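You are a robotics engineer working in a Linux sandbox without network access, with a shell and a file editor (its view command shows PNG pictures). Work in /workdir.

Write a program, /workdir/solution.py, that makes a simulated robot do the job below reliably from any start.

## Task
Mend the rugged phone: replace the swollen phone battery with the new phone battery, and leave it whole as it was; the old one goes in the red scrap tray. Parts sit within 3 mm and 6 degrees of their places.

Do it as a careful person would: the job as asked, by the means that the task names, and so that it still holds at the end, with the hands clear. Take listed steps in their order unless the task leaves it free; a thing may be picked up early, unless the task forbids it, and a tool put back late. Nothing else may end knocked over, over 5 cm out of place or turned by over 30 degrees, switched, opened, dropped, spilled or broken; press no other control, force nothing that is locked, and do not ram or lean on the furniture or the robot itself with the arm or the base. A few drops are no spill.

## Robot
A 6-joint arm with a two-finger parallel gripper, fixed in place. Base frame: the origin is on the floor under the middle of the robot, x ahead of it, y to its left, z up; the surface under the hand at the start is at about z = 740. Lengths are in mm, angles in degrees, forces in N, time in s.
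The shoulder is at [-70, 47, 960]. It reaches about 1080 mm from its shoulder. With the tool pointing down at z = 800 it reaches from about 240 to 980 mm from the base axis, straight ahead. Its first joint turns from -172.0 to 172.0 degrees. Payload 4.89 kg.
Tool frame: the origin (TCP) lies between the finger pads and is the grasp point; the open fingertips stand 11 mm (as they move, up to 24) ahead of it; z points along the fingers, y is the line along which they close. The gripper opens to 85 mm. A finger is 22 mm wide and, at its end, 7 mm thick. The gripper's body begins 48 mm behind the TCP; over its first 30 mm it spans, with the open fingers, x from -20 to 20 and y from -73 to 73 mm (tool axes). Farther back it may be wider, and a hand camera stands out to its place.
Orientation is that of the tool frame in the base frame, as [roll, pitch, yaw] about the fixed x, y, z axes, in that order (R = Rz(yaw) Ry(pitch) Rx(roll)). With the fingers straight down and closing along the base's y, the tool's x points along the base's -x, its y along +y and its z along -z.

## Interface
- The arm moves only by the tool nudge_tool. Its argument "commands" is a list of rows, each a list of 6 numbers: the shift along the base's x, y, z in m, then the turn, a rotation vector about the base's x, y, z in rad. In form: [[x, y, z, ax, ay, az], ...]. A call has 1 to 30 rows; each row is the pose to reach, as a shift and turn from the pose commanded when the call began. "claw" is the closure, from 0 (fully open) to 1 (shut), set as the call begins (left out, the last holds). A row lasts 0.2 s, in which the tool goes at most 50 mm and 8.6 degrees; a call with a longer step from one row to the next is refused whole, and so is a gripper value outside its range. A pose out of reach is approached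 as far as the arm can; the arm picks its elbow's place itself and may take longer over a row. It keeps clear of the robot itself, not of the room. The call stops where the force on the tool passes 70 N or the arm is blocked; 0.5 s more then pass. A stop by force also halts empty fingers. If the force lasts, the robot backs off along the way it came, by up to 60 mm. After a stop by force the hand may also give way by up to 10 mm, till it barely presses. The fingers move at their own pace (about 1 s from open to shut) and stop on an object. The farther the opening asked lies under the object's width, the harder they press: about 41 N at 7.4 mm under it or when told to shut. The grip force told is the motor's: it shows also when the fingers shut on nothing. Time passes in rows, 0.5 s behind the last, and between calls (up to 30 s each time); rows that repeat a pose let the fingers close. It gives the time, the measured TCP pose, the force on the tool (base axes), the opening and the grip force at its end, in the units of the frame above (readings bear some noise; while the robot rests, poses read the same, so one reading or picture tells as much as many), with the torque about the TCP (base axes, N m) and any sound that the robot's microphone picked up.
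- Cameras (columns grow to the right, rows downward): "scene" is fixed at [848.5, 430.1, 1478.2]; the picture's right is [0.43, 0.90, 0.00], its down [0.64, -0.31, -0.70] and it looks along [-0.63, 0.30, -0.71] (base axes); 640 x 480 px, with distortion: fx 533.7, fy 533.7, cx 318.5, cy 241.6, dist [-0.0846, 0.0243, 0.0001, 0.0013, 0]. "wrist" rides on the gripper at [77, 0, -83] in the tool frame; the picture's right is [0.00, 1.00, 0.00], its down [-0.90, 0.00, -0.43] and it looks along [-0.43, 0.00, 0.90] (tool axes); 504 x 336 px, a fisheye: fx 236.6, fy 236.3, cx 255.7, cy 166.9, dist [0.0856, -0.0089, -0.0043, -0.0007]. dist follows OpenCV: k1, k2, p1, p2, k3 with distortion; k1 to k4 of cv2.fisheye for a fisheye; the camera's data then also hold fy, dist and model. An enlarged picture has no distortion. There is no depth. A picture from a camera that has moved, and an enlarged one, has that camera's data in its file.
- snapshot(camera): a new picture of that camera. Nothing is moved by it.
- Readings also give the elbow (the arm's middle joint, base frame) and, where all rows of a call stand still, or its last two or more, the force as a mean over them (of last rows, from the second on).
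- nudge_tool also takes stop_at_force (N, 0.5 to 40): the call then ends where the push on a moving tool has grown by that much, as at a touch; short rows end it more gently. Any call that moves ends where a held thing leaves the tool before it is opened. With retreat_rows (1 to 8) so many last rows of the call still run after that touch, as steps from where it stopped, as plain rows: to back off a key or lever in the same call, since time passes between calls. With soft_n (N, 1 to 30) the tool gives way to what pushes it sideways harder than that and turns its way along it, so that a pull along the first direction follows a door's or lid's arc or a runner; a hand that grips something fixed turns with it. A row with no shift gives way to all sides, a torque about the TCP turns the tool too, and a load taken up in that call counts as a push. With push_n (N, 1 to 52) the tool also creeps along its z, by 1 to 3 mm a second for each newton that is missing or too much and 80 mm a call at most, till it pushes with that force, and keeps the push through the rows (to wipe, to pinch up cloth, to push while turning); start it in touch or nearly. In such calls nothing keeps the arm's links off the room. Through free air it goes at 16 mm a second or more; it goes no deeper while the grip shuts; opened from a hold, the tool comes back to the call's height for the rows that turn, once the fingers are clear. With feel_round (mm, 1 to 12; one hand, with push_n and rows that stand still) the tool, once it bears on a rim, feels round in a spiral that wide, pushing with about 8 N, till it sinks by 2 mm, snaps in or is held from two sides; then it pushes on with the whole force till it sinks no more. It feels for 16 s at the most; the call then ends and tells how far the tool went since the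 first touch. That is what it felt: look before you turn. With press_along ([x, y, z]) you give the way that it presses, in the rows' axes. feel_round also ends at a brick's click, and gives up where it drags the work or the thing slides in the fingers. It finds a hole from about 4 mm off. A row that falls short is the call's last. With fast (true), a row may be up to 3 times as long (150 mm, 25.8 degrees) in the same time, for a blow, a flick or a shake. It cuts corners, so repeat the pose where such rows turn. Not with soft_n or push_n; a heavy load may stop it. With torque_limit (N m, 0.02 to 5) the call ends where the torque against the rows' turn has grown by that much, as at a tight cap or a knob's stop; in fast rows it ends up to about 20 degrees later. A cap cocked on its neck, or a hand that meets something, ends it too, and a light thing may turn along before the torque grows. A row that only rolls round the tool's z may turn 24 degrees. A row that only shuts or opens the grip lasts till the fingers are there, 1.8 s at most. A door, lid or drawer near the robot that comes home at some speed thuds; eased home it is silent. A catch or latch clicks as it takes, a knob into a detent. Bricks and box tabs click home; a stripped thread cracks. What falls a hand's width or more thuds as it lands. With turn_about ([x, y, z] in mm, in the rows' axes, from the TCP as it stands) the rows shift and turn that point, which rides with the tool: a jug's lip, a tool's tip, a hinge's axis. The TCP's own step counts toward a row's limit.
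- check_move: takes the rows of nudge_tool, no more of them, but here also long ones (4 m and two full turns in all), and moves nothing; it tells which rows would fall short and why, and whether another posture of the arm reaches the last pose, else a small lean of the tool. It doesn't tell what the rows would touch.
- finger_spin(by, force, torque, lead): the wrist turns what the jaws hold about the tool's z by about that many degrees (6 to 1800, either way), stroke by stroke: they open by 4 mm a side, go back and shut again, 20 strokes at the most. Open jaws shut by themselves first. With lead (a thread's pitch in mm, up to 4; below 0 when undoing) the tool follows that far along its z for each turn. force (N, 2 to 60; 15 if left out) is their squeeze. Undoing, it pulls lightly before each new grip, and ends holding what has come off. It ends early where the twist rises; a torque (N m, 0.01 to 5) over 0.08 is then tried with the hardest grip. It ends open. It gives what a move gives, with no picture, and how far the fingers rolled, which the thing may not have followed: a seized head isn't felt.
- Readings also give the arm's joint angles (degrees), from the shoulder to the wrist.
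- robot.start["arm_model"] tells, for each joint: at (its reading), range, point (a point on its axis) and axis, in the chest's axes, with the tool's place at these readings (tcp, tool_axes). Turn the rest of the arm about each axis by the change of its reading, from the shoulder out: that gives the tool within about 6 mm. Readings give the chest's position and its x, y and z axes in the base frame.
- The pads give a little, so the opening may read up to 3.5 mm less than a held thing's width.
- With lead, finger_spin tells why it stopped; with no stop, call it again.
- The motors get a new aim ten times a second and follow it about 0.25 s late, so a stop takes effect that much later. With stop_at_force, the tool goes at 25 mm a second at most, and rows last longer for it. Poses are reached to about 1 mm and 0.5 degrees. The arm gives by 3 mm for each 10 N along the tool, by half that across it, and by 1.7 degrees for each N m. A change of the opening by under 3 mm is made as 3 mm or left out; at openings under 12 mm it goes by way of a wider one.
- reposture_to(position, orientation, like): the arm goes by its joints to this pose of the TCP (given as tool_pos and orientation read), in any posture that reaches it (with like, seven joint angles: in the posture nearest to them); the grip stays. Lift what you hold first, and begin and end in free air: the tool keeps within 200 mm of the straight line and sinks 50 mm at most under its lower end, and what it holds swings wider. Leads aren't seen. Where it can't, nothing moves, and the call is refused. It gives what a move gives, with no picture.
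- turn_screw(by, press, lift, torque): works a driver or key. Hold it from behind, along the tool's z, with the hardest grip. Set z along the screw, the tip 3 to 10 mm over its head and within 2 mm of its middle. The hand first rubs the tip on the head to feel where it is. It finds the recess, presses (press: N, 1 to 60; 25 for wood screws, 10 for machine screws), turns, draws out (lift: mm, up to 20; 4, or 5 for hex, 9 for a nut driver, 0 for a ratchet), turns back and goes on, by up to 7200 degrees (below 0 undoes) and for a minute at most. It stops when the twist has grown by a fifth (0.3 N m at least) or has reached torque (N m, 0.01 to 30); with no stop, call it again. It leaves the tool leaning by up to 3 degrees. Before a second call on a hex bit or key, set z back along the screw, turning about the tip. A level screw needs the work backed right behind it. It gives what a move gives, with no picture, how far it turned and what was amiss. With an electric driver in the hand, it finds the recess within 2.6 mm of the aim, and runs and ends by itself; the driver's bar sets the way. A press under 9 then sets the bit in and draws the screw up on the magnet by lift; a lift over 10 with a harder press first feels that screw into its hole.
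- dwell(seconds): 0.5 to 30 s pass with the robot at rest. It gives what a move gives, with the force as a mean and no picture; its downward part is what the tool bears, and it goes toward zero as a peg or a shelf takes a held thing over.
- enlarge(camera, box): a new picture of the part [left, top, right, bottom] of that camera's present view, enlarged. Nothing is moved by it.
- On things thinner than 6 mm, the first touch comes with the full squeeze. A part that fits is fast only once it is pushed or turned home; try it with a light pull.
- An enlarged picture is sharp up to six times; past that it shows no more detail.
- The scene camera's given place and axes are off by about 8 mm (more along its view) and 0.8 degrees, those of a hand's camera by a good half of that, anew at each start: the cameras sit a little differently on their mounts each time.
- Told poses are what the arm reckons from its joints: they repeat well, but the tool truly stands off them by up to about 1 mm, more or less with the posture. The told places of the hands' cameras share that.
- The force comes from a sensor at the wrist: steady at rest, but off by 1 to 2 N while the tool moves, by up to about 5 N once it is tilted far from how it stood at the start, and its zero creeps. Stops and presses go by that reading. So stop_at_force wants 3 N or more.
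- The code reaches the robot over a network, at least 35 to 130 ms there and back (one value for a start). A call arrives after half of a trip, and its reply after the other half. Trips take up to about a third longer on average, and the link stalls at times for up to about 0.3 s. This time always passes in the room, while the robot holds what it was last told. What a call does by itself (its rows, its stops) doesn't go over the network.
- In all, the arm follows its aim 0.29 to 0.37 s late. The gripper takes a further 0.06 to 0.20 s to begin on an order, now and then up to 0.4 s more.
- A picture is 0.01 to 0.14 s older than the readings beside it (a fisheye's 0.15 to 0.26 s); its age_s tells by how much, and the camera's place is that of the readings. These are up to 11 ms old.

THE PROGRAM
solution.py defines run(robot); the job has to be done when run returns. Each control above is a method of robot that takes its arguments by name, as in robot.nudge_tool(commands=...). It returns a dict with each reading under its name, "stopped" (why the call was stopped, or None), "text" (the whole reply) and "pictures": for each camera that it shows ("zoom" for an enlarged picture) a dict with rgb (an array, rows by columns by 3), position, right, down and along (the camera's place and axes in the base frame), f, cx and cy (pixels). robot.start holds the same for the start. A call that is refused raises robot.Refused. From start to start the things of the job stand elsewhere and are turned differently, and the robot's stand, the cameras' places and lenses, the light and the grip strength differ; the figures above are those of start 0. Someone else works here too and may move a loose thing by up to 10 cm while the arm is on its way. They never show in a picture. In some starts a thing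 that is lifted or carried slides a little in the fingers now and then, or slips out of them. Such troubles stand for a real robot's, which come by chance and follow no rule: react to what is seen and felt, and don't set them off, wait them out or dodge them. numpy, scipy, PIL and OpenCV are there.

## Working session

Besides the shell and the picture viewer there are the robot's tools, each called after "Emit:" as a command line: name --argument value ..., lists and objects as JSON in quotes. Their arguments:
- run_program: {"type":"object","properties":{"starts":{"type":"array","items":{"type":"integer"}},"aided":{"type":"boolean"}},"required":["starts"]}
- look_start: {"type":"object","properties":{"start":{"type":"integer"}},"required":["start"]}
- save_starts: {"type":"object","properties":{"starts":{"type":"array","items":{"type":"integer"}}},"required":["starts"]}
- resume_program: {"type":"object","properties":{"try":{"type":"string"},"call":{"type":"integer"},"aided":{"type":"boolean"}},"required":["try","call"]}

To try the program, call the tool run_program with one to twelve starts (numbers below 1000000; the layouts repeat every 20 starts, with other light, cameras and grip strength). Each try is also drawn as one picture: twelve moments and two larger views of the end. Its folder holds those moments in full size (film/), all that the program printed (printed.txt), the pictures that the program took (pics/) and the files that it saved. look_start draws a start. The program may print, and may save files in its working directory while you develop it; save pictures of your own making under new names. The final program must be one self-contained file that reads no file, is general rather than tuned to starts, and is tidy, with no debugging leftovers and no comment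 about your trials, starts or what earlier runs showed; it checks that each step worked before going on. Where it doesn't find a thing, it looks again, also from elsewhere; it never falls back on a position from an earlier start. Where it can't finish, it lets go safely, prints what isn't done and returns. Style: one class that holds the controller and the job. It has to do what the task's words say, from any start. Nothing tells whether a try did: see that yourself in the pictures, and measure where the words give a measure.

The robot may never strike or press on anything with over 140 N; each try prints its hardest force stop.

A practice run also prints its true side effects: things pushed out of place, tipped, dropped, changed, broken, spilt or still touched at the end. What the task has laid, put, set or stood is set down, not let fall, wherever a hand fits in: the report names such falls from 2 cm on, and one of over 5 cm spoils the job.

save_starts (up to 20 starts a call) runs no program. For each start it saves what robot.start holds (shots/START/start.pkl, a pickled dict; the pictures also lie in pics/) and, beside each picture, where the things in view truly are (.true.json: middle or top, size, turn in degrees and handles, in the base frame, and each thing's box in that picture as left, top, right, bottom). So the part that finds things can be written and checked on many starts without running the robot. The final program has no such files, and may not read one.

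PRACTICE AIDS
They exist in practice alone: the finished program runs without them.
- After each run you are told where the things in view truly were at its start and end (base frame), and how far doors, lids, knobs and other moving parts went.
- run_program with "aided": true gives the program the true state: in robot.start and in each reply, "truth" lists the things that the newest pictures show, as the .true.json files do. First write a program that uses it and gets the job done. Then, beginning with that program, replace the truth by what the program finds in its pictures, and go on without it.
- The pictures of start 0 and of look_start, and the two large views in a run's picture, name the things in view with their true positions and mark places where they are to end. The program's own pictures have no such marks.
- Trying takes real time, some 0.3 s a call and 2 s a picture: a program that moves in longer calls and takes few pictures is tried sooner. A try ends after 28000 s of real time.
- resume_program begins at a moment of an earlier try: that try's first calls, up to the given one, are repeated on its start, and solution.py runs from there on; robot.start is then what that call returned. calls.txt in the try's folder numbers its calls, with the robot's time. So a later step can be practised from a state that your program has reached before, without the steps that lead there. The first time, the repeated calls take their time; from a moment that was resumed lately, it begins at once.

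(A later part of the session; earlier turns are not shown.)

```bash
cd /workdir; ls; wc -l src/*; cat build.py; cat src/job.py
```

```text
ba.py
build.py
dev.py
dl12.npy
dv.py
e1.py
e2.py
e3.py
e4.py
e5.py
e6.py
lib.py
mont.py
pics
rep.py
runs
rv.py
shots
show.py
solution.py
src
src_v1
src_v2
start0
t1.py
t10.py
t11.py
t12.py
t13.py
t14.py
t15.py
t2.py
t3.py
t4.py
t5.py
t6.py
t7.py
t8.py
t9.py
tune.py
v
vt.py
   73 src/debug.py
   24 src/drops.py
   18 src/inject.py
  553 src/job.py
  196 src/shapes.py
  296 src/vision.py
  102 src/vision2.py
 1262 total
import sys
R=lambda n: open('/workdir/src/%s.py'%n).read()
s=R('vision').replace('#SHAPES\n',R('shapes'))+R('vision2')+R('job')
if len(sys.argv)>1:
    s+=R('debug')
    if len(sys.argv)>2: s=s.replace('def run(robot):\n    j =',R(sys.argv[2])+'\ndef run(robot):\n    j =').replace('#HOOK','hook(j)')
open('/workdir/solution.py','w').write(s)


class PhoneRepair:
    """Drives the arm and swaps the phone's battery."""

    def __init__(self, robot):
        self.robot = robot
        self.reading = robot.start
        self.aim = self.tool()
        self.lens = between(self.tool(), camera_pose(robot.start["pictures"]["wrist"]))
        self.mount = np.eye(4)      # correction of the hand camera's told pose
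        self.table = TABLE_GUESS
        self.phone = None           # middle of the phone's inside, x away from its camera end
        self.bench = None           # on the table under the phone, with the robot towards -y
        self.places = {}            # where each thing was last seen or left
        self.seats = {}             # where the phone's parts sat, by their x in the phone
        self.fallen = set()         # the parts that have slipped and not been seen since
        self.fitted = set()         # the parts that were pressed home
        self.spots = []             # free places on the table for the part at hand
        self.grip = None
        self.sounds = ""
        self.setbacks = 0           # in the present step
        self.random = np.random.default_rng(0)

    # ----- The arm -----

    def tool(self):
        matrix = pose(self.reading["tool_pos"])
        matrix[:3, :3] = Rotation.from_euler("xyz", self.reading["orientation"], degrees=True).as_matrix()
        return matrix

    def wrist_angle(self, target):
        """About the last joint's angle at a pose, taken nearest to the middle of its range."""
        tool = self.tool()
        bearing = np.degrees(np.arctan2(target[1, 3], target[0, 3]) - np.arctan2(tool[1, 3], tool[0, 3]))
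        return wrap(self.reading["joint angles"][-1] + bearing - yaw_of(target) + yaw_of(tool))

    def path(self, start, target, step, turn=8.0):
        """Poses along a straight line, turning the way that the wrist allows."""
        spin = wrap(yaw_of(target) - yaw_of(start))
        if abs(spin) > 20:
            spin += 360 * round((self.wrist_angle(start) - self.wrist_angle(target) - spin) / 360)
        lean = turn_of(between(level(yaw=spin) @ start, target))
        shift = target[:3, 3] - start[:3, 3]
        count = int(max(np.linalg.norm(shift) / step, (abs(spin) + np.linalg.norm(lean)) / turn)) + 1
        poses = []
        for share in np.arange(1, count + 1) / count:
            poses.append(level(yaw=share * spin) @ start @ pose(turn=share * lean))
            poses[-1][:3, 3] = start[:3, 3] + share * shift
        return poses

    def rows(self, poses):
        return [np.r_[(p - self.aim)[:3, 3] / 1000, np.radians(turn_of(p @ np.linalg.inv(self.aim)))].tolist()
                for p in poses]

    def can_reach(self, targets):
        poses = [self.aim]
        for target in targets:
            poses += self.path(poses[-1], target, 500, 60)
        try:
            return "fall short" not in self.robot.check_move(commands=self.rows(poses[1:]))["text"]
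        except self.robot.Refused:
            return False

    def nudge(self, poses, **options):
        """Runs one call through these poses and tells whether it was stopped."""
        self.reading = self.robot.nudge_tool(commands=self.rows(poses), **options)
        text, stopped = self.reading["text"], self.reading["stopped"] is not None
        short = "out of reach" in text or (not stopped and np.linalg.norm((self.tool() - poses[-1])[:3, 3]) > 20)
        self.aim = self.tool() if stopped or short else poses[-1]
        self.sounds += " ".join(line for line in text.splitlines() if line.startswith("heard"))
        if self.grip and self.reading["opening"] < max(self.grip.hold.width - 4, self.grip.hold.shut + 1):
            self.fallen.add(self.grip.part.name)
            raise Setback(f"the {self.open_hand().name} slipped out of the fingers")
        if short:
            raise Setback("a pose was out of reach")
        return stopped

    def glide(self, target, step=40.0, rest=2, **options):
        """Moves in a straight line and tells whether it was stopped."""
        poses = self.path(self.aim, target, step)
        for first in range(0, len(poses), 20):
            if self.nudge(poses[first:first + 20] + poses[-1:] * (rest if first + 20 >= len(poses) else 0), **options):
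                return True
        return False

    def move(self, target, **options):
        if self.glide(target, **options):
            raise Setback(f"a move was {self.reading['stopped']}")

    def feel(self, target, step=1.5, force=3.0):
        """Creeps towards the target and tells whether something was touched."""
        return self.glide(target, step=step, rest=1, stop_at_force=force)

    def settle(self, target, tolerance=0.35):
        """Goes to a pose and trims off the sideways error that the joints' friction leaves."""
        self.move(target, step=10)
        for _ in range(3):
            error = (target[:3, 3] - self.tool()[:3, 3]) * [1, 1, 0]
            if np.linalg.norm(error) < tolerance:
                break
            self.move(pose(0.7 * error) @ self.aim)

    def rise(self, z, step=25.0):
        if z > self.aim[2, 3] + 1:
            self.move(level(z=z - self.aim[2, 3]) @ self.aim, step=step, rest=0)

    def aloft(self, tool, grip=None):
        """The tool pose, raised if need be so that the hand and its load pass over everything on the table."""
        load = lowest(tool @ grip.in_hand, grip.part.corners) if grip else lowest(tool, finger_points(20)) - 15
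        return level(z=max(0, self.table + CARRY_HEIGHT - min(load, lowest(tool, HAND)))) @ tool

    def travel(self, target, **options):
        """Goes up, across and down."""
        step, above = 15 if self.grip else 40, self.aloft(target, self.grip)
        self.rise(self.aloft(self.aim, self.grip)[2, 3], step)
        if above[2, 3] > target[2, 3] + 1:
            self.move(above, step=step, rest=0, **options)
        self.move(target, step=step, **options)

    def fingers(self, opening, rows=4):
        self.nudge([self.aim] * rows, claw=closure(opening))

    def open_hand(self):
        """Opens the fingers a little and returns the part that they held."""
        grip, self.grip = self.grip, None
        self.places[grip.part.name] = self.tool() @ grip.in_hand
        self.fingers(grip.hold.width + PLAY - 1)
        return grip.part

    # ----- The cameras -----

    def look(self, point, radius, camera="wrist"):
        """An enlarged picture of what lies within `radius` of a point."""
        lens, on_hand = self.robot.start["pictures"][camera], camera == "wrist"
        ray = apply(np.linalg.inv(self.tool() @ self.lens @ self.mount if on_hand else camera_pose(lens)), point)
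        angle = np.arctan2(np.hypot(*ray[:2]), ray[2])
        off_axis = angle * (1 + lens["dist"][0] * angle ** 2) if on_hand else np.tan(angle)
        centre = np.array([lens["cx"], lens["cy"]]) + lens["f"] * off_axis * unit(ray[:2])
        size = np.array(lens["rgb"].shape[1::-1])
        half = np.minimum(max(lens["f"] * np.arctan(radius / np.linalg.norm(ray)), 36), size / 2)
        centre = np.clip(centre, half, size - half)
        corners = [int(round(v)) for v in (*(centre - half), *(centre + half))]
        picture = self.robot.enlarge(camera=camera, box=corners)["pictures"]["zoom"]
        told = camera_pose(picture)
        if on_hand:
            told[:3, 3] = self.tool()[:3, 3] - told[:3, :3] @ np.linalg.inv(self.lens)[:3, 3]
        return SimpleNamespace(rgb=np.asarray(picture["rgb"], np.float32), f=picture["f"], told=told,
                               centre=np.array([picture["cx"], picture["cy"]]), opening=self.reading["opening"],
                               camera=told @ self.mount if on_hand else told, tool=self.tool() if on_hand else None)

    def look_at(self, thing, place, margin, camera="wrist"):
        return self.look(apply(place, thing.middle + UP * thing.height / 2), thing.extent + margin, camera)

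    def hover(self, place, height, ahead=0.0, opening=85.0):
        """Brings the hand, fingers down, `height` over the table above a place, but not close to the robot's body."""
        target = level(*place[:2, 3], self.table + height, yaw_of(place)) @ level(x=ahead) @ FINGERS_DOWN
        target[:2, 3] *= max(1.0, np.interp(height, [100, 230], [330, 445]) / np.linalg.norm(target[:2, 3]))
        self.travel(target, claw=closure(opening))

    def upright(self, place, limit=90):
        """The level frame at a place, turned round if the wrist would else be twisted past `limit`."""
        frame = level(*place[:3, 3], yaw_of(place))
        return frame if abs(self.wrist_angle(frame @ FINGERS_DOWN)) <= limit else frame @ level(yaw=180)

    def recognise(self, thing, centre, half, height=0.0, camera="wrist"):
        """Searches around a point for a thing that lies about level, and confirms it in a closer picture."""
        view = self.look(np.r_[centre[:2], self.table], half + thing.extent, camera)
        for guess in level_fits(view, thing, level(*centre[:2], self.table + height), half)[:3]:
            found = identify([self.look_at(thing, guess.place, 15, camera)], thing, thing.marks, guess.place, ROUGHLY)
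            if found.score > SURE:
                return found.place
        return None

    # ----- Getting to know the phone -----

    def find_phone(self):
        """Finds the closed phone with the scene camera, else with the hand's, staying above the leaflet."""
        scene = camera_pose(self.robot.start["pictures"]["scene"])
        centre = scene[:3, 3] + scene[:3, 2] * (self.table - scene[2, 3]) / scene[2, 2]
        self.rise(self.table + 320)
        bearing = np.degrees(np.arctan2(centre[1], centre[0]))
        for offset in (0, -28, 28, -56, 56):
            hint = self.recognise(COVER, centre, 550, PHONE_FLOOR, "scene")
            spots = [] if hint is None else [(self.upright(hint), 70)]
            for spot, half in spots + [(level(yaw=bearing + offset) @ level(x=580), 250)]:
                self.hover(spot, 320)
                place = self.recognise(COVER, spot[:3, 3], half, PHONE_FLOOR)
                if place is not None:
                    return level(*place[:3, 3], yaw_of(place))
        raise Setback("the phone wasn't found")

    def calibrate(self):
        """Views the phone from several sides and feels its height; that gives its pose and the camera's mounting."""
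        lid = self.find_phone()
        facing = 0 if np.linalg.inv(lid)[1, 3] < 0 else 180
        sightings = []
        for yaw, height, ahead in ((0, 200, -100), (0, 200, 50), (90, 130, 10), (180, 130, 10), (180, 200, 30), (0, 110, 10)):
            self.hover(lid @ level(yaw=facing + yaw), height, ahead)
            view = self.look_at(COVER, lid, 28)
            for guess in level_fits(view, COVER, lid, 45)[:1]:
                found = fit([view], COVER.marks, guess.place, ANYHOW, 3)
                sightings += found.sightings if found.score > SURE else []
        if len(sightings) < 5:
            raise Setback("the phone wasn't seen well enough")
        _, lid = adjust(sightings, lid, 100)
        self.hover(lid @ level(yaw=facing), lid[2, 3] - self.table + COVER.height + 50, opening=14)
        if not self.feel(level(z=-55) @ self.aim, step=2.5):
            raise Setback("the phone's cover wasn't felt")
        lid[2, 3] = self.tool()[2, 3] - fingertip(self.reading["opening"]) - COVER.height
        self.mount, self.phone = adjust(sightings, lid, 0.001)
        self.bench = self.phone @ level(z=-PHONE_FLOOR, yaw=facing)
        self.table = self.bench[2, 3]
        self.places = {JIG.name: self.bench, **{part.name: self.seat(part) for part in (COVER, SHIELD, PLUG, OLD_BATTERY)}}
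        return True

    def seat(self, part):
        return self.seats.get(part.seat, self.phone @ level(x=part.seat))

    def is_seated(self, part, place, slack=1.0):
        offset = between(self.seat(part), place)
        return np.linalg.norm(offset[:3, 3]) < 1.6 * slack and np.linalg.norm(turn_of(offset)) < 2.5 * slack

    # ----- Finding things -----

    def known(self, but=None):
        return [(thing, self.places[thing.name]) for thing in THINGS if thing.name in self.places and thing is not but]

    def room(self, points, but=None):
        """How far points are from the table and from the things on it; negative inside them."""
        return np.min([points[..., 2] - self.table] + [distance_to(*known, points) for known in self.known(but)], axis=0)

    def support(self, thing, place):
        """The height at which a thing rests if it lies flat on the table, the jig, the phone or the tray."""
        column = np.r_[place[:2, 3], self.table] + np.arange(30.0)[:, None] * UP
        inside = [distance_to(*known, column + 0.5 * UP) < 0 for known in self.known(thing)
                  if known[0] is JIG or known[0] is TRAY]
        return self.table + np.any(inside, axis=0).sum()

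    def lies_flat(self, thing, place, slack=0.5):
        return tilt_of(place) < min(2 * slack, 6) and abs(place[2, 3] - self.support(thing, place)) < slack

    def measure(self, thing, guess):
        """The pose of a thing that lies flat near `guess`, seen from close above, or None."""
        if guess is None:
            return None
        guess = level(*guess[:2, 3], self.support(thing, guess), yaw_of(guess))
        height = guess[2, 3] - self.table + thing.height + 30 + 0.6 * thing.extent
        self.hover(self.upright(guess, self.twist_limit(thing)), max(height, 75), ahead=10)
        views = [self.look_at(thing, guess, 14)]
        flat = identify(views, thing, thing.marks, guess, LYING, 5)
        loose = fit(views, thing.marks, flat.place, ANYHOW, 1.5)
        offset = between(flat.place, loose.place)
        if flat.score > SURE and (flat.score > loose.score - 0.15 or (abs(offset[2, 3]) < 1.5 and tilt_of(offset) < 3)):
            return level(*flat.place[:2, 3], guess[2, 3], yaw_of(flat.place))
        return None

    def scan(self, thing, x, y, yaw=0):
        """The pose of a thing that lies flat in the wider surroundings of a point of the bench, or None."""
        spot = self.bench @ level(x, min(y, 90), 0, yaw)
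        self.hover(spot, 230, ahead=20)
        return self.measure(thing, self.recognise(thing, spot[:3, 3], 170))

    def survey(self, thing, x, y, half):
        """The pose of a part that has fallen within `half` of a point of the bench, seen from three sides, or None."""
        centre, views = apply(self.bench, (x, y, 15)), []
        for dx, dy in ((-25, 0), (-25, -110), (-125, 0)):
            self.hover(self.bench @ level(x + dx, min(y, 65) + dy), 135, ahead=77)
            views.append(self.look(centre, max(half, 45) + thing.extent))
        for found in fallen_fits(views, thing, centre, half, lambda points: self.room(points, thing))[:1]:
            if found.score > 0.5:
                flat = self.measure(thing, found.place) if self.lies_flat(thing, found.place, 1.3) else None
                return found.place if flat is None else flat
        return None

    def searches(self, thing):
        """Yields what each look for a thing finds: at its last place, around that, and all over the bench."""
        known = thing.name in self.places
        last = self.places[thing.name] if known else self.recognise(thing, self.bench[:3, 3], 450, camera="scene")
        x, y, _ = (0, 0, 0) if last is None else between(self.bench, last)[:3, 3]
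        may_have_fallen = known and thing is not TRAY
        if known and thing.name not in self.fallen and self.lies_flat(thing, last, 7):
            yield self.measure(thing, last)
            yield self.scan(thing, x, y)
        if may_have_fallen:
            yield self.survey(thing, x, y, 70)
        for yaw in (0, 90):
            for spot in [(x, y), *grid((0, -190, 190), (20, -170))]:
                yield self.scan(thing, *spot, yaw)
        for pitch, half in ((38, 21), (120, 70)) if may_have_fallen else ():
            for dx, dy in grid((0, -pitch, pitch), (0, -pitch, pitch)):
                yield self.survey(thing, x + dx, y + dy, half)

    def observe(self, thing):
        """Returns a thing's pose, searching for it if it has moved."""
        for place in self.searches(thing):
            if place is not None:
                self.places[thing.name] = place
                self.fallen.discard(thing.name)
                return place
        raise Setback(f"the {thing.name} wasn't found")

    def free_spots(self, part):
        """The barest places for a part on the table in front of the phone, the best first."""
        cell, span = 2.0, (260, 160)
        need = 2 * (((part.high - part.low)[1::-1] / 2 + (30, 22)) / cell).astype(int) + 1
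        points, costs = [], []
        for x in (0, -170, 170):
            frame = self.bench @ level(x, -180)
            self.hover(frame, 260, ahead=20)
            free = bare_table(self.look(frame[:3, 3], 330), frame, span, cell)
            cells = apply(frame, grid(*(np.arange(-s, s + 1, cell) for s in span), [0]))
            for known in self.known():
                free &= gap_to(*known, cells).reshape(free.shape) > 0
            clutter = 1 - cv2.blur(np.float32(free), need[::-1].tolist(), borderType=cv2.BORDER_CONSTANT).ravel()
            points.append(cells)
            costs.append(np.linalg.norm(cells - apply(self.bench, (*part.parking, 0)), axis=1) + 3e4 * clutter +
                         10 * np.maximum(390 - np.linalg.norm(cells[:, :2], axis=1), 0))
            if costs[-1].min() < 200:
                break
        points, costs, spots = np.vstack(points), np.concatenate(costs), []
        for _ in range(3):
            spots.append(level(*points[costs.argmin()], yaw_of(self.phone)))
            costs[np.linalg.norm(points - spots[-1][:3, 3], axis=1) < 60] = np.inf
        return spots

    # ----- Choosing a grip -----

    @staticmethod
    def twist_limit(thing):
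        return 140 if thing.snaps else 90

    def fitting_grip(self, part, place):
        """The grip from straight above with which a part is fitted, or None if it doesn't lie flat and free."""
        pinch, (x, tip) = part.holds[0], part.grip
        frame = self.upright(place @ level(x, 0, tip), self.twist_limit(part))
        tool = frame @ level(z=fingertip(pinch.width)) @ FINGERS_DOWN
        free = self.room(apply(tool, finger_points(pinch.width)), part).min() > 0.9
        if self.lies_flat(part, place) and (free or self.is_seated(part, place, 2.5)):
            return grip_on(part, pinch, tool, place)
        return None

    def hand_room(self, tool, part):
        """How far the hand's body, camera and wrist stay from the things, the leaflet and the arm's own links."""
        points = apply(tool, HAND)
        _, y, z = apply(np.linalg.inv(self.bench), points).T
        leaflet = 0.8 * (max(80, between(self.bench, tool)[1, 3] + 50) + 0.73 * z - y)
        inward = tool[:2, 2] @ unit(tool[:2, 3])
        return min(self.room(points, part).min(), leaflet.min(), 100 * (0.75 - inward))

    def turned(self, grip, stance, spot):
        """The tool poses at which a gripped part stands on a spot; it is best laid along it, with little twist."""
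        def cost(tool):
            across = abs((tool @ grip.in_hand)[:3, 1] @ spot[:3, 0])
            return 2 * across + abs(self.wrist_angle(tool) - 40) / 180

        tools = [standing(grip, level(yaw=yaw_of(spot) + yaw) @ stance, spot) for yaw in (0, 90, 180, 270)]
        return sorted((tool for tool in tools if abs(self.wrist_angle(tool)) < 155), key=cost)

    def plan_transfer(self, part, place, spot):
        """A grip on a part, however it lies, and the tool pose that stands it on a spot as upright as can be."""
        grip = self.fitting_grip(part, place)
        if grip:
            return grip, self.turned(grip, FINGERS_DOWN, spot)[0]
        whim = functools.cache(lambda *kind: self.random.normal(0, 0.35 * self.setbacks))
        options = []
        for pinch, tool, cost in grasps(part, place):
            room, twist = self.room(apply(tool, finger_points(pinch.width))).min(), abs(self.wrist_angle(tool))
            if room > -1.5 and twist < 155 and self.hand_room(tool, part) > 4:
                cost += 0.6 * max(2 - room, 0) + 4 * max(0.4 - room, 0) + twist / 250
                cost += whim(pinch.axis) + whim(pinch.axis, *np.round(tool[:3, 2], 2))
                grip = grip_on(part, pinch, tool, place)
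                options += [(cost + extra, tool, grip, stance) for stance, extra in stances(grip, tool)]
        tried = set()
        for _, tool, grip, stance in sorted(options, key=lambda option: option[0]):
            for goal in self.turned(grip, stance, spot)[:2]:
                kind = tuple(np.round(np.r_[turn_of(tool), turn_of(goal)] / 5))
                if kind not in tried and len(tried) < 60 and self.hand_room(goal, part) > 4:
                    tried.add(kind)
                    if self.can_reach([self.aloft(tool), tool, self.aloft(tool, grip), self.aloft(goal, grip), goal]):
                        return grip, goal
        raise Setback(f"there is no way to take the {part.name}")

    # ----- Handling parts -----

    def pick(self, grip, place):
        """Closes the fingers on a part; tells whether they got as deep as they should."""
        part, width = grip.part, grip.hold.width
        if self.is_seated(part, place):
            self.seats.setdefault(part.seat, level(*place[:3, 3], yaw_of(self.phone)))
        grasp = place @ np.linalg.inv(grip.in_hand)
        back = unit(UP - grasp[:3, 1] * grasp[2, 1])
        depth = (apply(place, part.corners) @ back).max() - (apply(grasp, finger_points(width)) @ back).min() + 6
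        self.travel(pose(depth * back) @ grasp, claw=closure(width + PLAY))
        self.settle(pose(depth * back) @ grasp, 0.6)
        self.feel(pose(-depth * back) @ self.aim, step=3, force=4)
        short = (self.tool() - grasp)[:3, 3] @ back
        if short > 3:
            raise Setback(f"the fingers found no room beside the {part.name}")
        self.fitted.discard(part.name)
        self.fingers(grip.hold.shut, rows=5)
        if abs(self.reading["opening"] - width) > min(3.5, width - grip.hold.shut - 1.5):
            self.fingers(width + PLAY)
            raise Setback(f"the fingers didn't close on the {part.name}")
        centred, grip.in_hand = grip.in_hand[1, 3], between(self.tool(), place)
        grip.in_hand[1, 3] = centred
        self.grip = grip
        return short < 1.5

    def lift(self):
        self.move(level(z=10) @ self.aim, step=2, rest=0)

    def release(self):
        part = self.open_hand()
        self.move(level(z=part.height + 5) @ self.aim, step=6, rest=0)

    def set_down(self, tool, spots):
        """Lowers the held part, with the tool turned as given, till it stands on the first spot that is free."""
        for spot in spots:
            goal = standing(self.grip, tool, spot)
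            self.travel(self.aloft(goal, self.grip))
            if not self.feel(level(z=10) @ goal, step=5, force=4):
                self.feel(level(z=-8) @ goal)
            if self.tool()[2, 3] < goal[2, 3] + 8.5:
                return self.release()
        raise Setback(f"no place was free for the {self.grip.part.name}")

    def transfer(self, part, place, spots):
        grip, goal = self.plan_transfer(part, place, spots[0])
        self.pick(grip, place)
        self.lift()
        self.set_down(goal, spots)

    def check_grip(self, spread, reach, slides=(0,)):
        """Measures where the held part sits in the fingers; it may have slid down by any of `slides`."""
        part, expected = self.grip.part, self.tool() @ self.grip.in_hand
        views = [self.look_at(part, expected, 8)]
        found = max((fit(views, part.marks, expected @ level(z=-slide), spread, reach) for slide in slides),
                    key=lambda result: result.score)
        if found.score > SURE:
            self.grip.in_hand = between(self.tool(), found.place)

    def tool_for(self, place):
        return place @ np.linalg.inv(self.grip.in_hand)

    def height_over(self, seat):
        return between(seat, self.tool() @ self.grip.in_hand)[2, 3]

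    def press(self, force):
        """Pushes down till the wrist reads that force or a catch snaps."""
        for _ in range(6):
            missing = force - self.reading["wrist_force"][2]
            if missing < 2 or "snap" in self.sounds:
                break
            self.glide(level(z=-min(missing / 2.6, 4)) @ self.aim, step=1.5)

    def insert(self):
        """Lowers the held part into its seat, feeling about for it, and presses it home."""
        part, seat = self.grip.part, self.seat(self.grip.part)
        self.travel(self.tool_for(level(z=14) @ seat))
        for dx, dy in ((0, 0), (0, 0), (1, 0), (-1, 0), (0, 1), (0, -1)):
            self.check_grip(SLID, 1.5, np.arange(0, 8, 1.2))
            self.settle(self.tool_for(seat @ level(dx, dy, 6)))
            self.sounds, rest = "", self.reading["wrist_force"][2]
            self.feel(level(z=-9) @ self.aim, step=1)
            self.press(rest + 8)
            if self.height_over(seat) < (2.3 if part.snaps else 1.6):
                if part.snaps:
                    self.press(rest + 40)
                if not part.snaps or "snap" in self.sounds:
                    self.move(level(z=self.tool()[2, 3] - 0.7 - self.aim[2, 3]) @ self.aim, step=5, rest=1)
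                    self.fitted.add(part.name)
                    return self.release()
            self.move(self.tool_for(level(z=12) @ seat), step=4)
        raise Setback(f"the {part.name} didn't go in")

    # ----- The job. Each step looks first: it returns True if its work is done, and else does it. -----

    def take_out(self, part):
        place = self.observe(part)
        if self.lies_flat(part, place) and place[2, 3] < self.table + 1:
            return True
        return self.transfer(part, place, self.spots)

    def scrap(self, part):
        tray = self.observe(TRAY)
        place = self.observe(part)
        if self.lies_flat(part, place, 3) and gap_to(TRAY, tray, apply(place, part.corners)).max() < 0:
            return True
        return self.transfer(part, place, [tray @ level(z=TRAY_FLOOR)])

    def put_in(self, part):
        place = self.observe(part)
        if part.name in self.fitted and self.is_seated(part, place):
            return True
        grip = self.fitting_grip(part, place)
        if grip is None:
            return self.transfer(part, place, self.spots)
        deep = self.pick(grip, place)
        self.check_grip(HELD, 3)
        self.lift()
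        if not deep:
            raise Setback(f"the {part.name} sits too low in the fingers")
        return self.insert()

    def let_go(self):
        """Stands whatever is held on the table."""
        if self.grip:
            self.set_down(self.aim, self.spots)
            self.spots = []

    def persist(self, step, *parts):
        """Repeats a step till it finds its work done."""
        self.setbacks, self.spots = 0, []
        for _ in range(12):
            try:
                self.let_go()
                for part in parts:
                    self.spots = self.spots or self.free_spots(part)
                if step(*parts):
                    return
            except (Setback, self.robot.Refused) as setback:
                print(f"Trying again: {setback}.")
                self.setbacks += 1
                self.spots = self.spots if self.grip else []
        raise Setback("a step kept failing")

    def run(self):
        steps = [("find the phone", self.calibrate),
                 ("take off the back cover", self.take_out, COVER),
                 ("take off the connector shield", self.take_out, SHIELD),
                 ("unplug the battery connector", self.take_out, PLUG),
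                 ("put the swollen battery in the scrap tray", self.scrap, OLD_BATTERY),
                 ("put in the new battery", self.put_in, NEW_BATTERY),
                 ("plug in the battery connector", self.put_in, PLUG),
                 ("fit the connector shield", self.put_in, SHIELD),
                 ("fit the back cover", self.put_in, COVER),
                 ("see that the swollen battery is still in the tray", self.scrap, OLD_BATTERY)]
        try:
            while steps:
                self.persist(*steps[0][1:])
                print(f"Done: {steps.pop(0)[0]}.")
        except Setback as trouble:
            print(f"Stopped: {trouble}. Not done: {'; '.join(step[0] for step in steps)}.")
        try:
            self.let_go()
            self.rise(self.table + 140)
        except (Setback, self.robot.Refused) as trouble:
            print(f"The hand isn't clear: {trouble}.")


def run(robot):
    PhoneRepair(robot).run()
```

```bash
cd /workdir; cat src/shapes.py; cat src/inject.py; cat src/debug.py; cat rep.py
```

```text
# How far a fit may stray from its guess: x, y, z and the turns about them.
LYING = (5, 5, 0.15, 0.1, 0.1, 5)
ROUGHLY = (15, 15, 10, 1, 1, 8)
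ANYHOW = (10, 10, 10, 15, 15, 15)
HELD = (3, 2, 0.2, 0.2, 0.3, 4)
SLID = (0.3, 0.5, 0.7, 0.2, 1, 2)
SURE = 0.6

TABLE_GUESS = 740.0
PHONE_FLOOR = 22.0      # of the phone's inside, over the table
TRAY_FLOOR = 4.0
CARRY_HEIGHT = 41.0     # of a carried part's underside, over the table
FINGERS_DOWN = pose(turn=(0, 180, 0))


class Setback(Exception):
    """A step didn't work."""


def describe(name, blocks, marks=None, **traits):
    """A thing made of blocks, with its origin on its underside.

    marks      the edges that show from above when it lies flat
    hull       the edges that show from any side
    shows      whether it is looked for from a direction with this z
    tint       points that have its telling colour, and that colour
    lettering  the strokes that are printed on it
    seat       its x in the phone
    grip       the x at which it is taken for fitting, and the fingertips' height
    holds      the ways to pinch it, the best first
    rests      the directions that may point up when it is put down, the best first
    parking    about where on the bench it is put down
    """
    corners = np.vstack([grid(block[:2], block[2:4], block[4:]) for block in blocks])
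    low, high = corners.min(0), corners.max(0)
    traits = {"snaps": False, "shows": lambda z: z > 0.7, "lettering": None, "tint": None, "rests": [UP],
              "parking": (-25, -115), **traits}
    return SimpleNamespace(name=name, blocks=blocks, marks=marks, corners=corners, low=low, high=high, height=high[2],
                           middle=(low + high) / 2, extent=np.hypot(*(high - low)[:2]) / 2, **traits)


def hold(axis, block, cost=0.0, squeeze=85.0):
    """A pinch along an axis: the pads should cover the block and are told to close `squeeze` under its width."""
    low, high = np.array(block[::2], float), np.array(block[1::2], float)
    width = (high - low)[axis]
    return SimpleNamespace(axis=axis, width=width, patch=grid(*np.linspace(low, high, 6).T), cost=cost,
                           shut=max(width - squeeze, 0))


def walls(x, y, thickness, top):
    return [(-x, x, y - thickness, y, 0, top), (-x, x, -y, thickness - y, 0, top),
            (x - thickness, x, -y, y, 0, top), (-x, thickness - x, -y, y, 0, top)]


def cover():
    blocks = [(-78, 78, -36, 36, 0, 16), (-17.4, 17.4, -17.4, 17.4, 16, 27)]
    marks = shape(box(-74.6, 74.6, -32.6, 32.6, 12.55, WARM, 5, radius=3.4, corner=4),
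                  box(-72, -52.1, -2.9, 32.9, 16, -WARM, 2.5), ring(0, 0, 15.95, 25.6, -WARM, 36, radius=1.4))
    return describe("back cover", blocks, marks, hull=marks, seat=0, grip=(0, 17), snaps=True, parking=(0, -235),
                    holds=[hold(1, (-8, 8, -17.4, 17.4, 18, 26)), hold(0, (-17.4, 17.4, -8, 8, 18, 26), 0.5)])


def shield():
    blocks = [(-12.9, 12.9, -28.4, 28.4, 11, 12), (-10, 4, -28.3, -20.5, 0, 11.3), (-10, 4, 20.5, 28.3, 0, 11.3)]
    holes = moved(np.vstack([ring(-3, y, 2, 0, -LIGHT, 8) for y in (-24.5, 24.5)]), pose(turn=(180, 0, 0)))
    letters = [[(-7.1, -1.7), (-7.1, 1.7), (-5.2, 1.7), (-4.7, 0.9), (-5.3, 0), (-7.1, 0)],
               [(-5.3, 0), (-4.5, -0.9), (-5.1, -1.7), (-7.1, -1.7)],
               [(-3.2, -1.8), (-1.6, 1.8), (0, -1.8)], [(-2.6, -0.7), (-0.6, -0.7)],
               [(0.5, 1.7), (7.4, 1.7)], [(2, 1.7), (2, -1.8)], [(5.9, 1.7), (5.9, -1.8)]]
    return describe("connector shield", blocks, shape(box(-12.8, 12.8, -28.3, 28.3, 12, ANY, 1.5)),
                    hull=shape(holes, *(silhouette(block, ANY, 2, 0.5) for block in blocks), blocks=blocks),
                    shows=lambda z: abs(z) > 0.2, lettering=letters, seat=-21, grip=(-2, 5.5), snaps=True,
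                    holds=[hold(1, (-9, 4, -28.35, 28.35, 2, 12)), hold(0, (-12.9, 12.9, -8, 8, 9, 13), 1.5)],
                    rests=[UP, unit(np.array([1, 0, 0.25]))])


def plug():
    blocks = [(-6, 6, -9, 9, 0, 9.4), (4, 21, -7, 7, 8.5, 9.5)]
    patch = box(-4.5, 4.5, -7, 7, 9.6, -WARM, 0.8)
    return describe("battery connector", blocks, shape(patch, box(6.5, 21, -7, 7, 9.5, WARM, 0.8, sides="SEN")),
                    hull=shape(patch[::2], silhouette(blocks[0], WARM, 1.2, 0.8), silhouette(blocks[1], WARM, 1.2, 0.5),
                               blocks=blocks),
                    shows=lambda z: True, tint=(grid((-3, 0, 3, 9, 13, 17), [0], [8]), 3 * WARM / 8),
                    seat=-27.1, grip=(-0.5, 4.7), snaps=True, rests=[UP, np.array([1.0, 0, 0])],
                    holds=[hold(1, (-5, 5, -9, 9, 1, 9)), hold(2, (-5, 5, -8, 8, 0, 9.6)),
                           hold(0, (-6, 21, -6, 6, 6, 9.5), 18, squeeze=3.5)])


def battery(name, stripe, label_height):
    block = (-36, 36, -23, 23, 0, 9)
    marks = shape(box(-33, 33, 8, 20, label_height, stripe, 2.5),
                  box(-33, 33, -20, 8.5, label_height, LIGHT, 1.8, sides="E"),
                  box(-36, -33.1, -10.9, 10.9, 9.1, WARM, 0.7, sides="SEN"))
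    return describe(name, [block], marks, hull=shape(marks.edges, silhouette(block, ANY, 3, 3)),
                    tint=(grid(range(-28, 29, 4), [14], [8]), stripe), seat=23.2, grip=(0, 1.3),
                    holds=[hold(1, (-8, 8, -23, 23, 1.5, 4.5)), hold(0, (-36, 36, -8, 8, 1.5, 4.5), 0.7)])


COVER, SHIELD, PLUG = cover(), shield(), plug()
OLD_BATTERY, NEW_BATTERY = battery("swollen battery", -GREEN, 7.1), battery("new battery", GREEN, 9.1)
TRAY = describe("scrap tray", [(-70, 70, -52, 52, 0, TRAY_FLOOR)] + walls(70, 52, 4, 22),
                shape(box(-68.5, 68.5, -50.5, 50.5, 20.5, -GREEN, 4, radius=1.5, corner=12)))
JIG = describe("phone in its jig", [(-116, 116, -52, 52, 0, 12), (-112, -78, -28, 28, 0, 23), (78, 112, -28, 28, 0, 23),
                                    (-78, 78, -36, 36, 0, PHONE_FLOOR)] + walls(78, 36, 3, 26.5))
THINGS = [COVER, SHIELD, PLUG, OLD_BATTERY, NEW_BATTERY, TRAY, JIG]


def gap_to(thing, place, points):
    """How far points are from a thing's outline as seen from above; negative inside it."""
    local = apply(np.linalg.inv(place), points)
    return np.maximum(thing.low - local, local - thing.high)[..., :2].max(-1)


def distance_to(thing, place, points):
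    """How far points are from a thing's blocks; negative inside them."""
    local, blocks = apply(np.linalg.inv(place), points)[..., None, :], np.array(thing.blocks)
    return np.maximum(blocks[:, ::2] - local, local - blocks[:, 1::2]).max(-1).min(-1)


# ---------------------------------------------------------------------------------------------
# The hand. A grip is a part, the hold on it and its pose in the tool frame.
# ---------------------------------------------------------------------------------------------

# The outside of the gripper's body, the camera and the wrist, in the tool frame.
HAND = np.vstack([grid((-22, 22), (-73, -36, 0, 36, 73), (-48, -78)), grid((52, 77, 102), (-25, 0, 25), (-58, -108)),
                  grid((-55, 55), (-55, 55), (-150, -300))])
PLAY = 9.0              # by which the fingers open wider than a part
MOST_LEAN = 56.0


def closure(opening):
    return float(np.clip(1 - opening / 85, 0, 1))


def fingertip(opening):
    """How far the fingertips stand ahead of the TCP."""
    return float(np.interp(opening, [20, 28, 36.3, 46.5, 60.9, 70.5, 85.2], [24, 23.6, 23, 21.7, 18.7, 16.1, 11]))


@functools.cache
def finger_points(width):
    """Points in the space that the fingers pass through as they close on `width`, in the tool frame."""
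    x, out, back, side = grid(np.linspace(-11, 11, 7), (0, 0.5, 1), (0, 3, 7, 14, 30), (-1, 1)).T
    return np.column_stack([x, side * (width / 2 + 2.2 + out * (PLAY + 0.2 * back)), fingertip(width) - back])


def grip_on(part, pinch, tool, place):
    return SimpleNamespace(part=part, hold=pinch, in_hand=between(tool, place))


def grasps(part, place):
    """Yields the holds and tool poses with which the pads cover enough of a part, each with a cost."""
    for pinch, side in itertools.product(part.holds, (1, -1)):
        across, patch, tip = side * place[:3, pinch.axis], apply(place, pinch.patch), fingertip(pinch.width)
        if abs(across[2]) > 0.8:
            continue
        down, steepest = unit(across * across[2] - UP), pose(patch.mean(0))
        steepest[:3, :3] = np.column_stack([np.cross(across, down), across, down])
        for lean, shift, depth in grid(np.linspace(-55, 55, 13), (-8, -4, 0, 4, 8), (-3, -1.5, 0, 1.5, 3, 4.5)):
            tool = steepest @ pose(turn=(0, lean, 0)) @ pose((shift, 0, depth - tip))
            x, _, z = apply(np.linalg.inv(tool), patch).T
            covered = np.mean((np.abs(x) < 11.01) & (z < tip + 0.01))
            if covered > 0.3 and lean_of(tool) < MOST_LEAN:
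                yield pinch, tool, pinch.cost + 3 * (1 - covered) + (lean_of(tool) / 50) ** 2 + abs(shift) / 20


def lean_of(tool):
    return tilt_of(tool @ FINGERS_DOWN)


def stances(grip, tool):
    """Yields the tool's orientations in which a gripped part may be put down, each with a cost. A part that
    is let go a little short of a rest tips onto it; at worst it is put down as it was found."""
    ups = [(tool[2, :3], 14)]
    for rank, rest in enumerate(grip.part.rests):
        up = grip.in_hand[:3, :3] @ rest
        turn = turn_of(swing(up, -UP))
        for short in {min(ease, np.linalg.norm(turn)) for ease in (0, 8, 16)}:
            ups.append((apply(pose(turn=short * unit(turn)), up), 7 * rank + short / 12))
    for up, cost in ups:
        stance = swing(apply(FINGERS_DOWN, up), UP) @ FINGERS_DOWN
        fall = lowest(stance @ grip.in_hand, grip.part.corners) - lowest(stance, finger_points(grip.hold.width))
        if lean_of(stance) < MOST_LEAN and fall < 7:
            yield stance, cost + max(fall, 0) / 3 + (lean_of(stance) / 50) ** 2


def lowest(place, points):
    return apply(place, points)[:, 2].min()


def standing(grip, tool, spot):
    """The tool pose, turned as `tool`, at which the gripped part or a finger just stands on a spot."""
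    x, y, _ = spot[:3, 3] - apply(tool @ grip.in_hand, grip.part.middle)
    bottom = min(lowest(tool @ grip.in_hand, grip.part.corners), lowest(tool, finger_points(grip.hold.width)))
    return level(x, y, spot[2, 3] - bottom) @ tool

def hook(j):
    rng=np.random.default_rng(int(abs(j.robot.start['pictures']['scene']['position'][0])*1000)+SEED)
    todo={SHIELD.name:[1,1],PLUG.name:[1,1],OLD_BATTERY.name:[1],NEW_BATTERY.name:[1],COVER.name:[0,1]}
    phase={}; travel=j.travel
    def t(target,**o):
        g=j.grip
        if g and np.linalg.norm((target-j.aim)[:2,3])>60 and lean_of(target)<3 and lean_of(j.aim)<3:
            n=g.part.name; k=int(len(j.fitted)>0 and g.part.snaps)
            if todo[n][k] and rng.random()<(.9 if g.part in (SHIELD,PLUG) else .6):
                todo[n][k]=0
                j.rise(j.aloft(j.aim,g)[2,3],15); P=j.path(j.aim,j.aloft(target,g),15); P=P[:max(1,min(20,int(rng.random()*len(P))))]
                j.nudge(P); print('DROP',n,_rel(j.tool()@g.in_hand))
                if g.part in (SHIELD,PLUG) and rng.random()<.4:
                    j.move(level(z=14)@j.aim); j.move(j.tool_for(j.tool()@g.in_hand@pose(turn=(0,rng.uniform(30,50)*(1 if g.in_hand[0,0]<0 else -1),0))))
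                j.grip=None; j.fingers(g.hold.width+10); j.grip=g; j.fingers(0,rows=8)
        return travel(target,**o)
    j.travel=t
SEED=0


# ===== development logging =====
import pickle, time, traceback
_LOG = []
_F = open('log.txt', 'w'); _print = print
def print(*a):
    _print(*a, file=_F, flush=True)
    if not str(a[0]).startswith((' ', 'Done')): _print(*a)
def _p6(T): return np.round(np.r_[T[:3,3],Rotation.from_matrix(T[:3,:3]).as_euler('xyz',degrees=True)],2).tolist()
_S = {'quiet': 0}
def _rel(T): return _p6(between(_S['job'].phone, T) if _S['job'].phone is not None else T)
def _name(model):
    for t in THINGS:
        if t.marks is model: return t.name, 'marks'
        if getattr(t, 'hull', None) is model: return t.name, 'hull'
_fit = fit
def _keep(views, model, guess, spread, reach, r):
    j = _S['job']; n, kind = _name(model)
    print('      fit', n, kind, 'pic', [v.n for v in views], spread[2], 'score %.2f' % r.score, _rel(r.place))
    _LOG.append(dict(ns=[v.n for v in views], name=n, kind=kind, guess=guess, spread=spread, reach=reach, place=r.place, score=r.score, phone=j.phone, table=j.table, cameras=[v.camera.copy() for v in views], mount=j.mount))
def fit(views, model, guess, spread, reach=3.0):
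    r = _fit(views, model, guess, spread, reach)
    if not _S['quiet']: _keep(views, model, guess, spread, reach, r)
    return r
_ff = fallen_fits
def fallen_fits(views, thing, *a):
    _S['quiet'] = 1; t = time.process_time(); F = _ff(views, thing, *a); _S['quiet'] = 0
    print('      fallen %.0fs' % (time.process_time() - t), [v.n for v in views])
    for r in F[:1]: _keep(views, thing.hull, r.place, ANYHOW, 1, r)
    return F
_lk = likeness
def likeness(*a):
    r = _lk(*a)
    if not _S['quiet'] and r != 1: print('      likeness %.2f' % r)
    return r
_VIEWS = {}
_look = PhoneRepair.look
def look(self, *a, **k):
    v = _look(self, *a, **k); v.n = len(_VIEWS); _S['calls'] += 1
    _VIEWS[v.n] = {**vars(v), 'rgb': cv2.imencode('.png', v.rgb.astype(np.uint8))[1]}
    return v
PhoneRepair.look = look
_nudge = PhoneRepair.nudge
def nudge(self, poses, **o):
    try: return _nudge(self, poses, **o)
    finally:
        r = self.reading; _S['calls'] += 1
        print('    #%d t%.0f' % (_S['calls'], r['t']), _rel(self.tool() @ FINGERS_DOWN), 'err', np.round(self.tool()[:3,3]-self.aim[:3,3],1).tolist(), 'F', r['wrist_force'], 'op', r['opening'], r['grip_force'], 'j6', r['joint angles'][-1], (r['stopped'] or '')[:90], ' '.join(l[:150] for l in r['text'].splitlines() if l.startswith(('heard', 'out of'))))
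PhoneRepair.nudge = nudge
def _trace(name):
    f = getattr(PhoneRepair, name)
    def g(self, *a, **k):
        print('  >', name, *[x.name for x in a if hasattr(x, 'name')]); t = time.process_time()
        r = f(self, *a, **k)
        if name == 'calibrate': print('  CALIB mount', _p6(self.mount), 'phone', _p6(self.phone))
        if name == 'height_over': print('  HEIGHT %.2f' % r, _p6(between(a[0], self.tool() @ self.grip.in_hand)))
        if name == 'check_grip': print('  GRIP', self.grip.part.name, _p6(FINGERS_DOWN @ self.grip.in_hand))
        if name in ('measure', 'survey'): print('  ' + name.upper(), a[0].name, None if r is None else _rel(r))
        if name == 'free_spots': print('  SPOTS', [_rel(s)[:2] for s in r])
        if name == 'can_reach': _S['calls'] += 1; print('  REACH', r)
        if name == 'plan_transfer':
            T = a[1] @ np.linalg.inv(r[0].in_hand)
            print('  PLAN %.0fs' % (time.process_time() - t), a[0].name, 'axis', r[0].hold.axis, 'grasp', _rel(T @ FINGERS_DOWN), 'room %.1f' % self.room(apply(T, finger_points(r[0].hold.width))).min(), 'goal', _rel(r[1] @ FINGERS_DOWN), 'part', _rel(r[1] @ r[0].in_hand))
        return r
    setattr(PhoneRepair, name, g)
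for _n in ('measure','survey','calibrate','recognise','observe','pick','set_down','insert','check_grip','height_over','free_spots','release','plan_transfer','can_reach'): _trace(_n)
def run(robot):
    j = _S['job'] = PhoneRepair(robot); _S['calls'] = 0
    #HOOK
    try: j.run()
    except Exception: print('CRASH', traceback.format_exc())
    pickle.dump((_VIEWS, _LOG), open('log.pkl', 'wb'))
import sys,glob,re
for d in sorted(glob.glob('/workdir/runs/%03d_start*'%int(sys.argv[1])),key=lambda d:int(d.split('start')[-1])):
    L=open(d+'/log.txt').read().splitlines(); print('==',d.split('/')[-1], 'done',sum(l.startswith('Done') for l in L),'searches',sum('> recognise' in l for l in L),'surveys',sum('> survey' in l for l in L),'reach-',sum('REACH False' in l for l in L),[l.split()[1] for l in L if l.startswith('    #')][-1:])
    last=None
    for i,l in enumerate(L):
        if l.startswith(('Trying','Stopped','CRASH','The hand','DROP')) or 'thud' in l or ('MEASURE' in l and 'None' in l) or 'SURVEY' in l or ('PLAN' in l and 'REACH' in L[i-1]): print('   ',l.strip()[:230])
        if 'GRIP' in l:
            v=eval(l[l.index('['):]); n=l.split('GRIP')[1].split('[')[0]
            if last and last[0]==n and max(abs(a-b) for a,b in zip(v,last[1]))>1.0: print('    SLID',n,last[1],v)
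            last=(n,v)
        if '> pick' in l: last=None
    H=[l.split()[1:] for l in L if 'HEIGHT' in l]
    print('    H',' | '.join('%s (%.1f,%.1f)'%(h[0],float(h[1][1:-1]),float(h[2][:-1])) for h in H))
```

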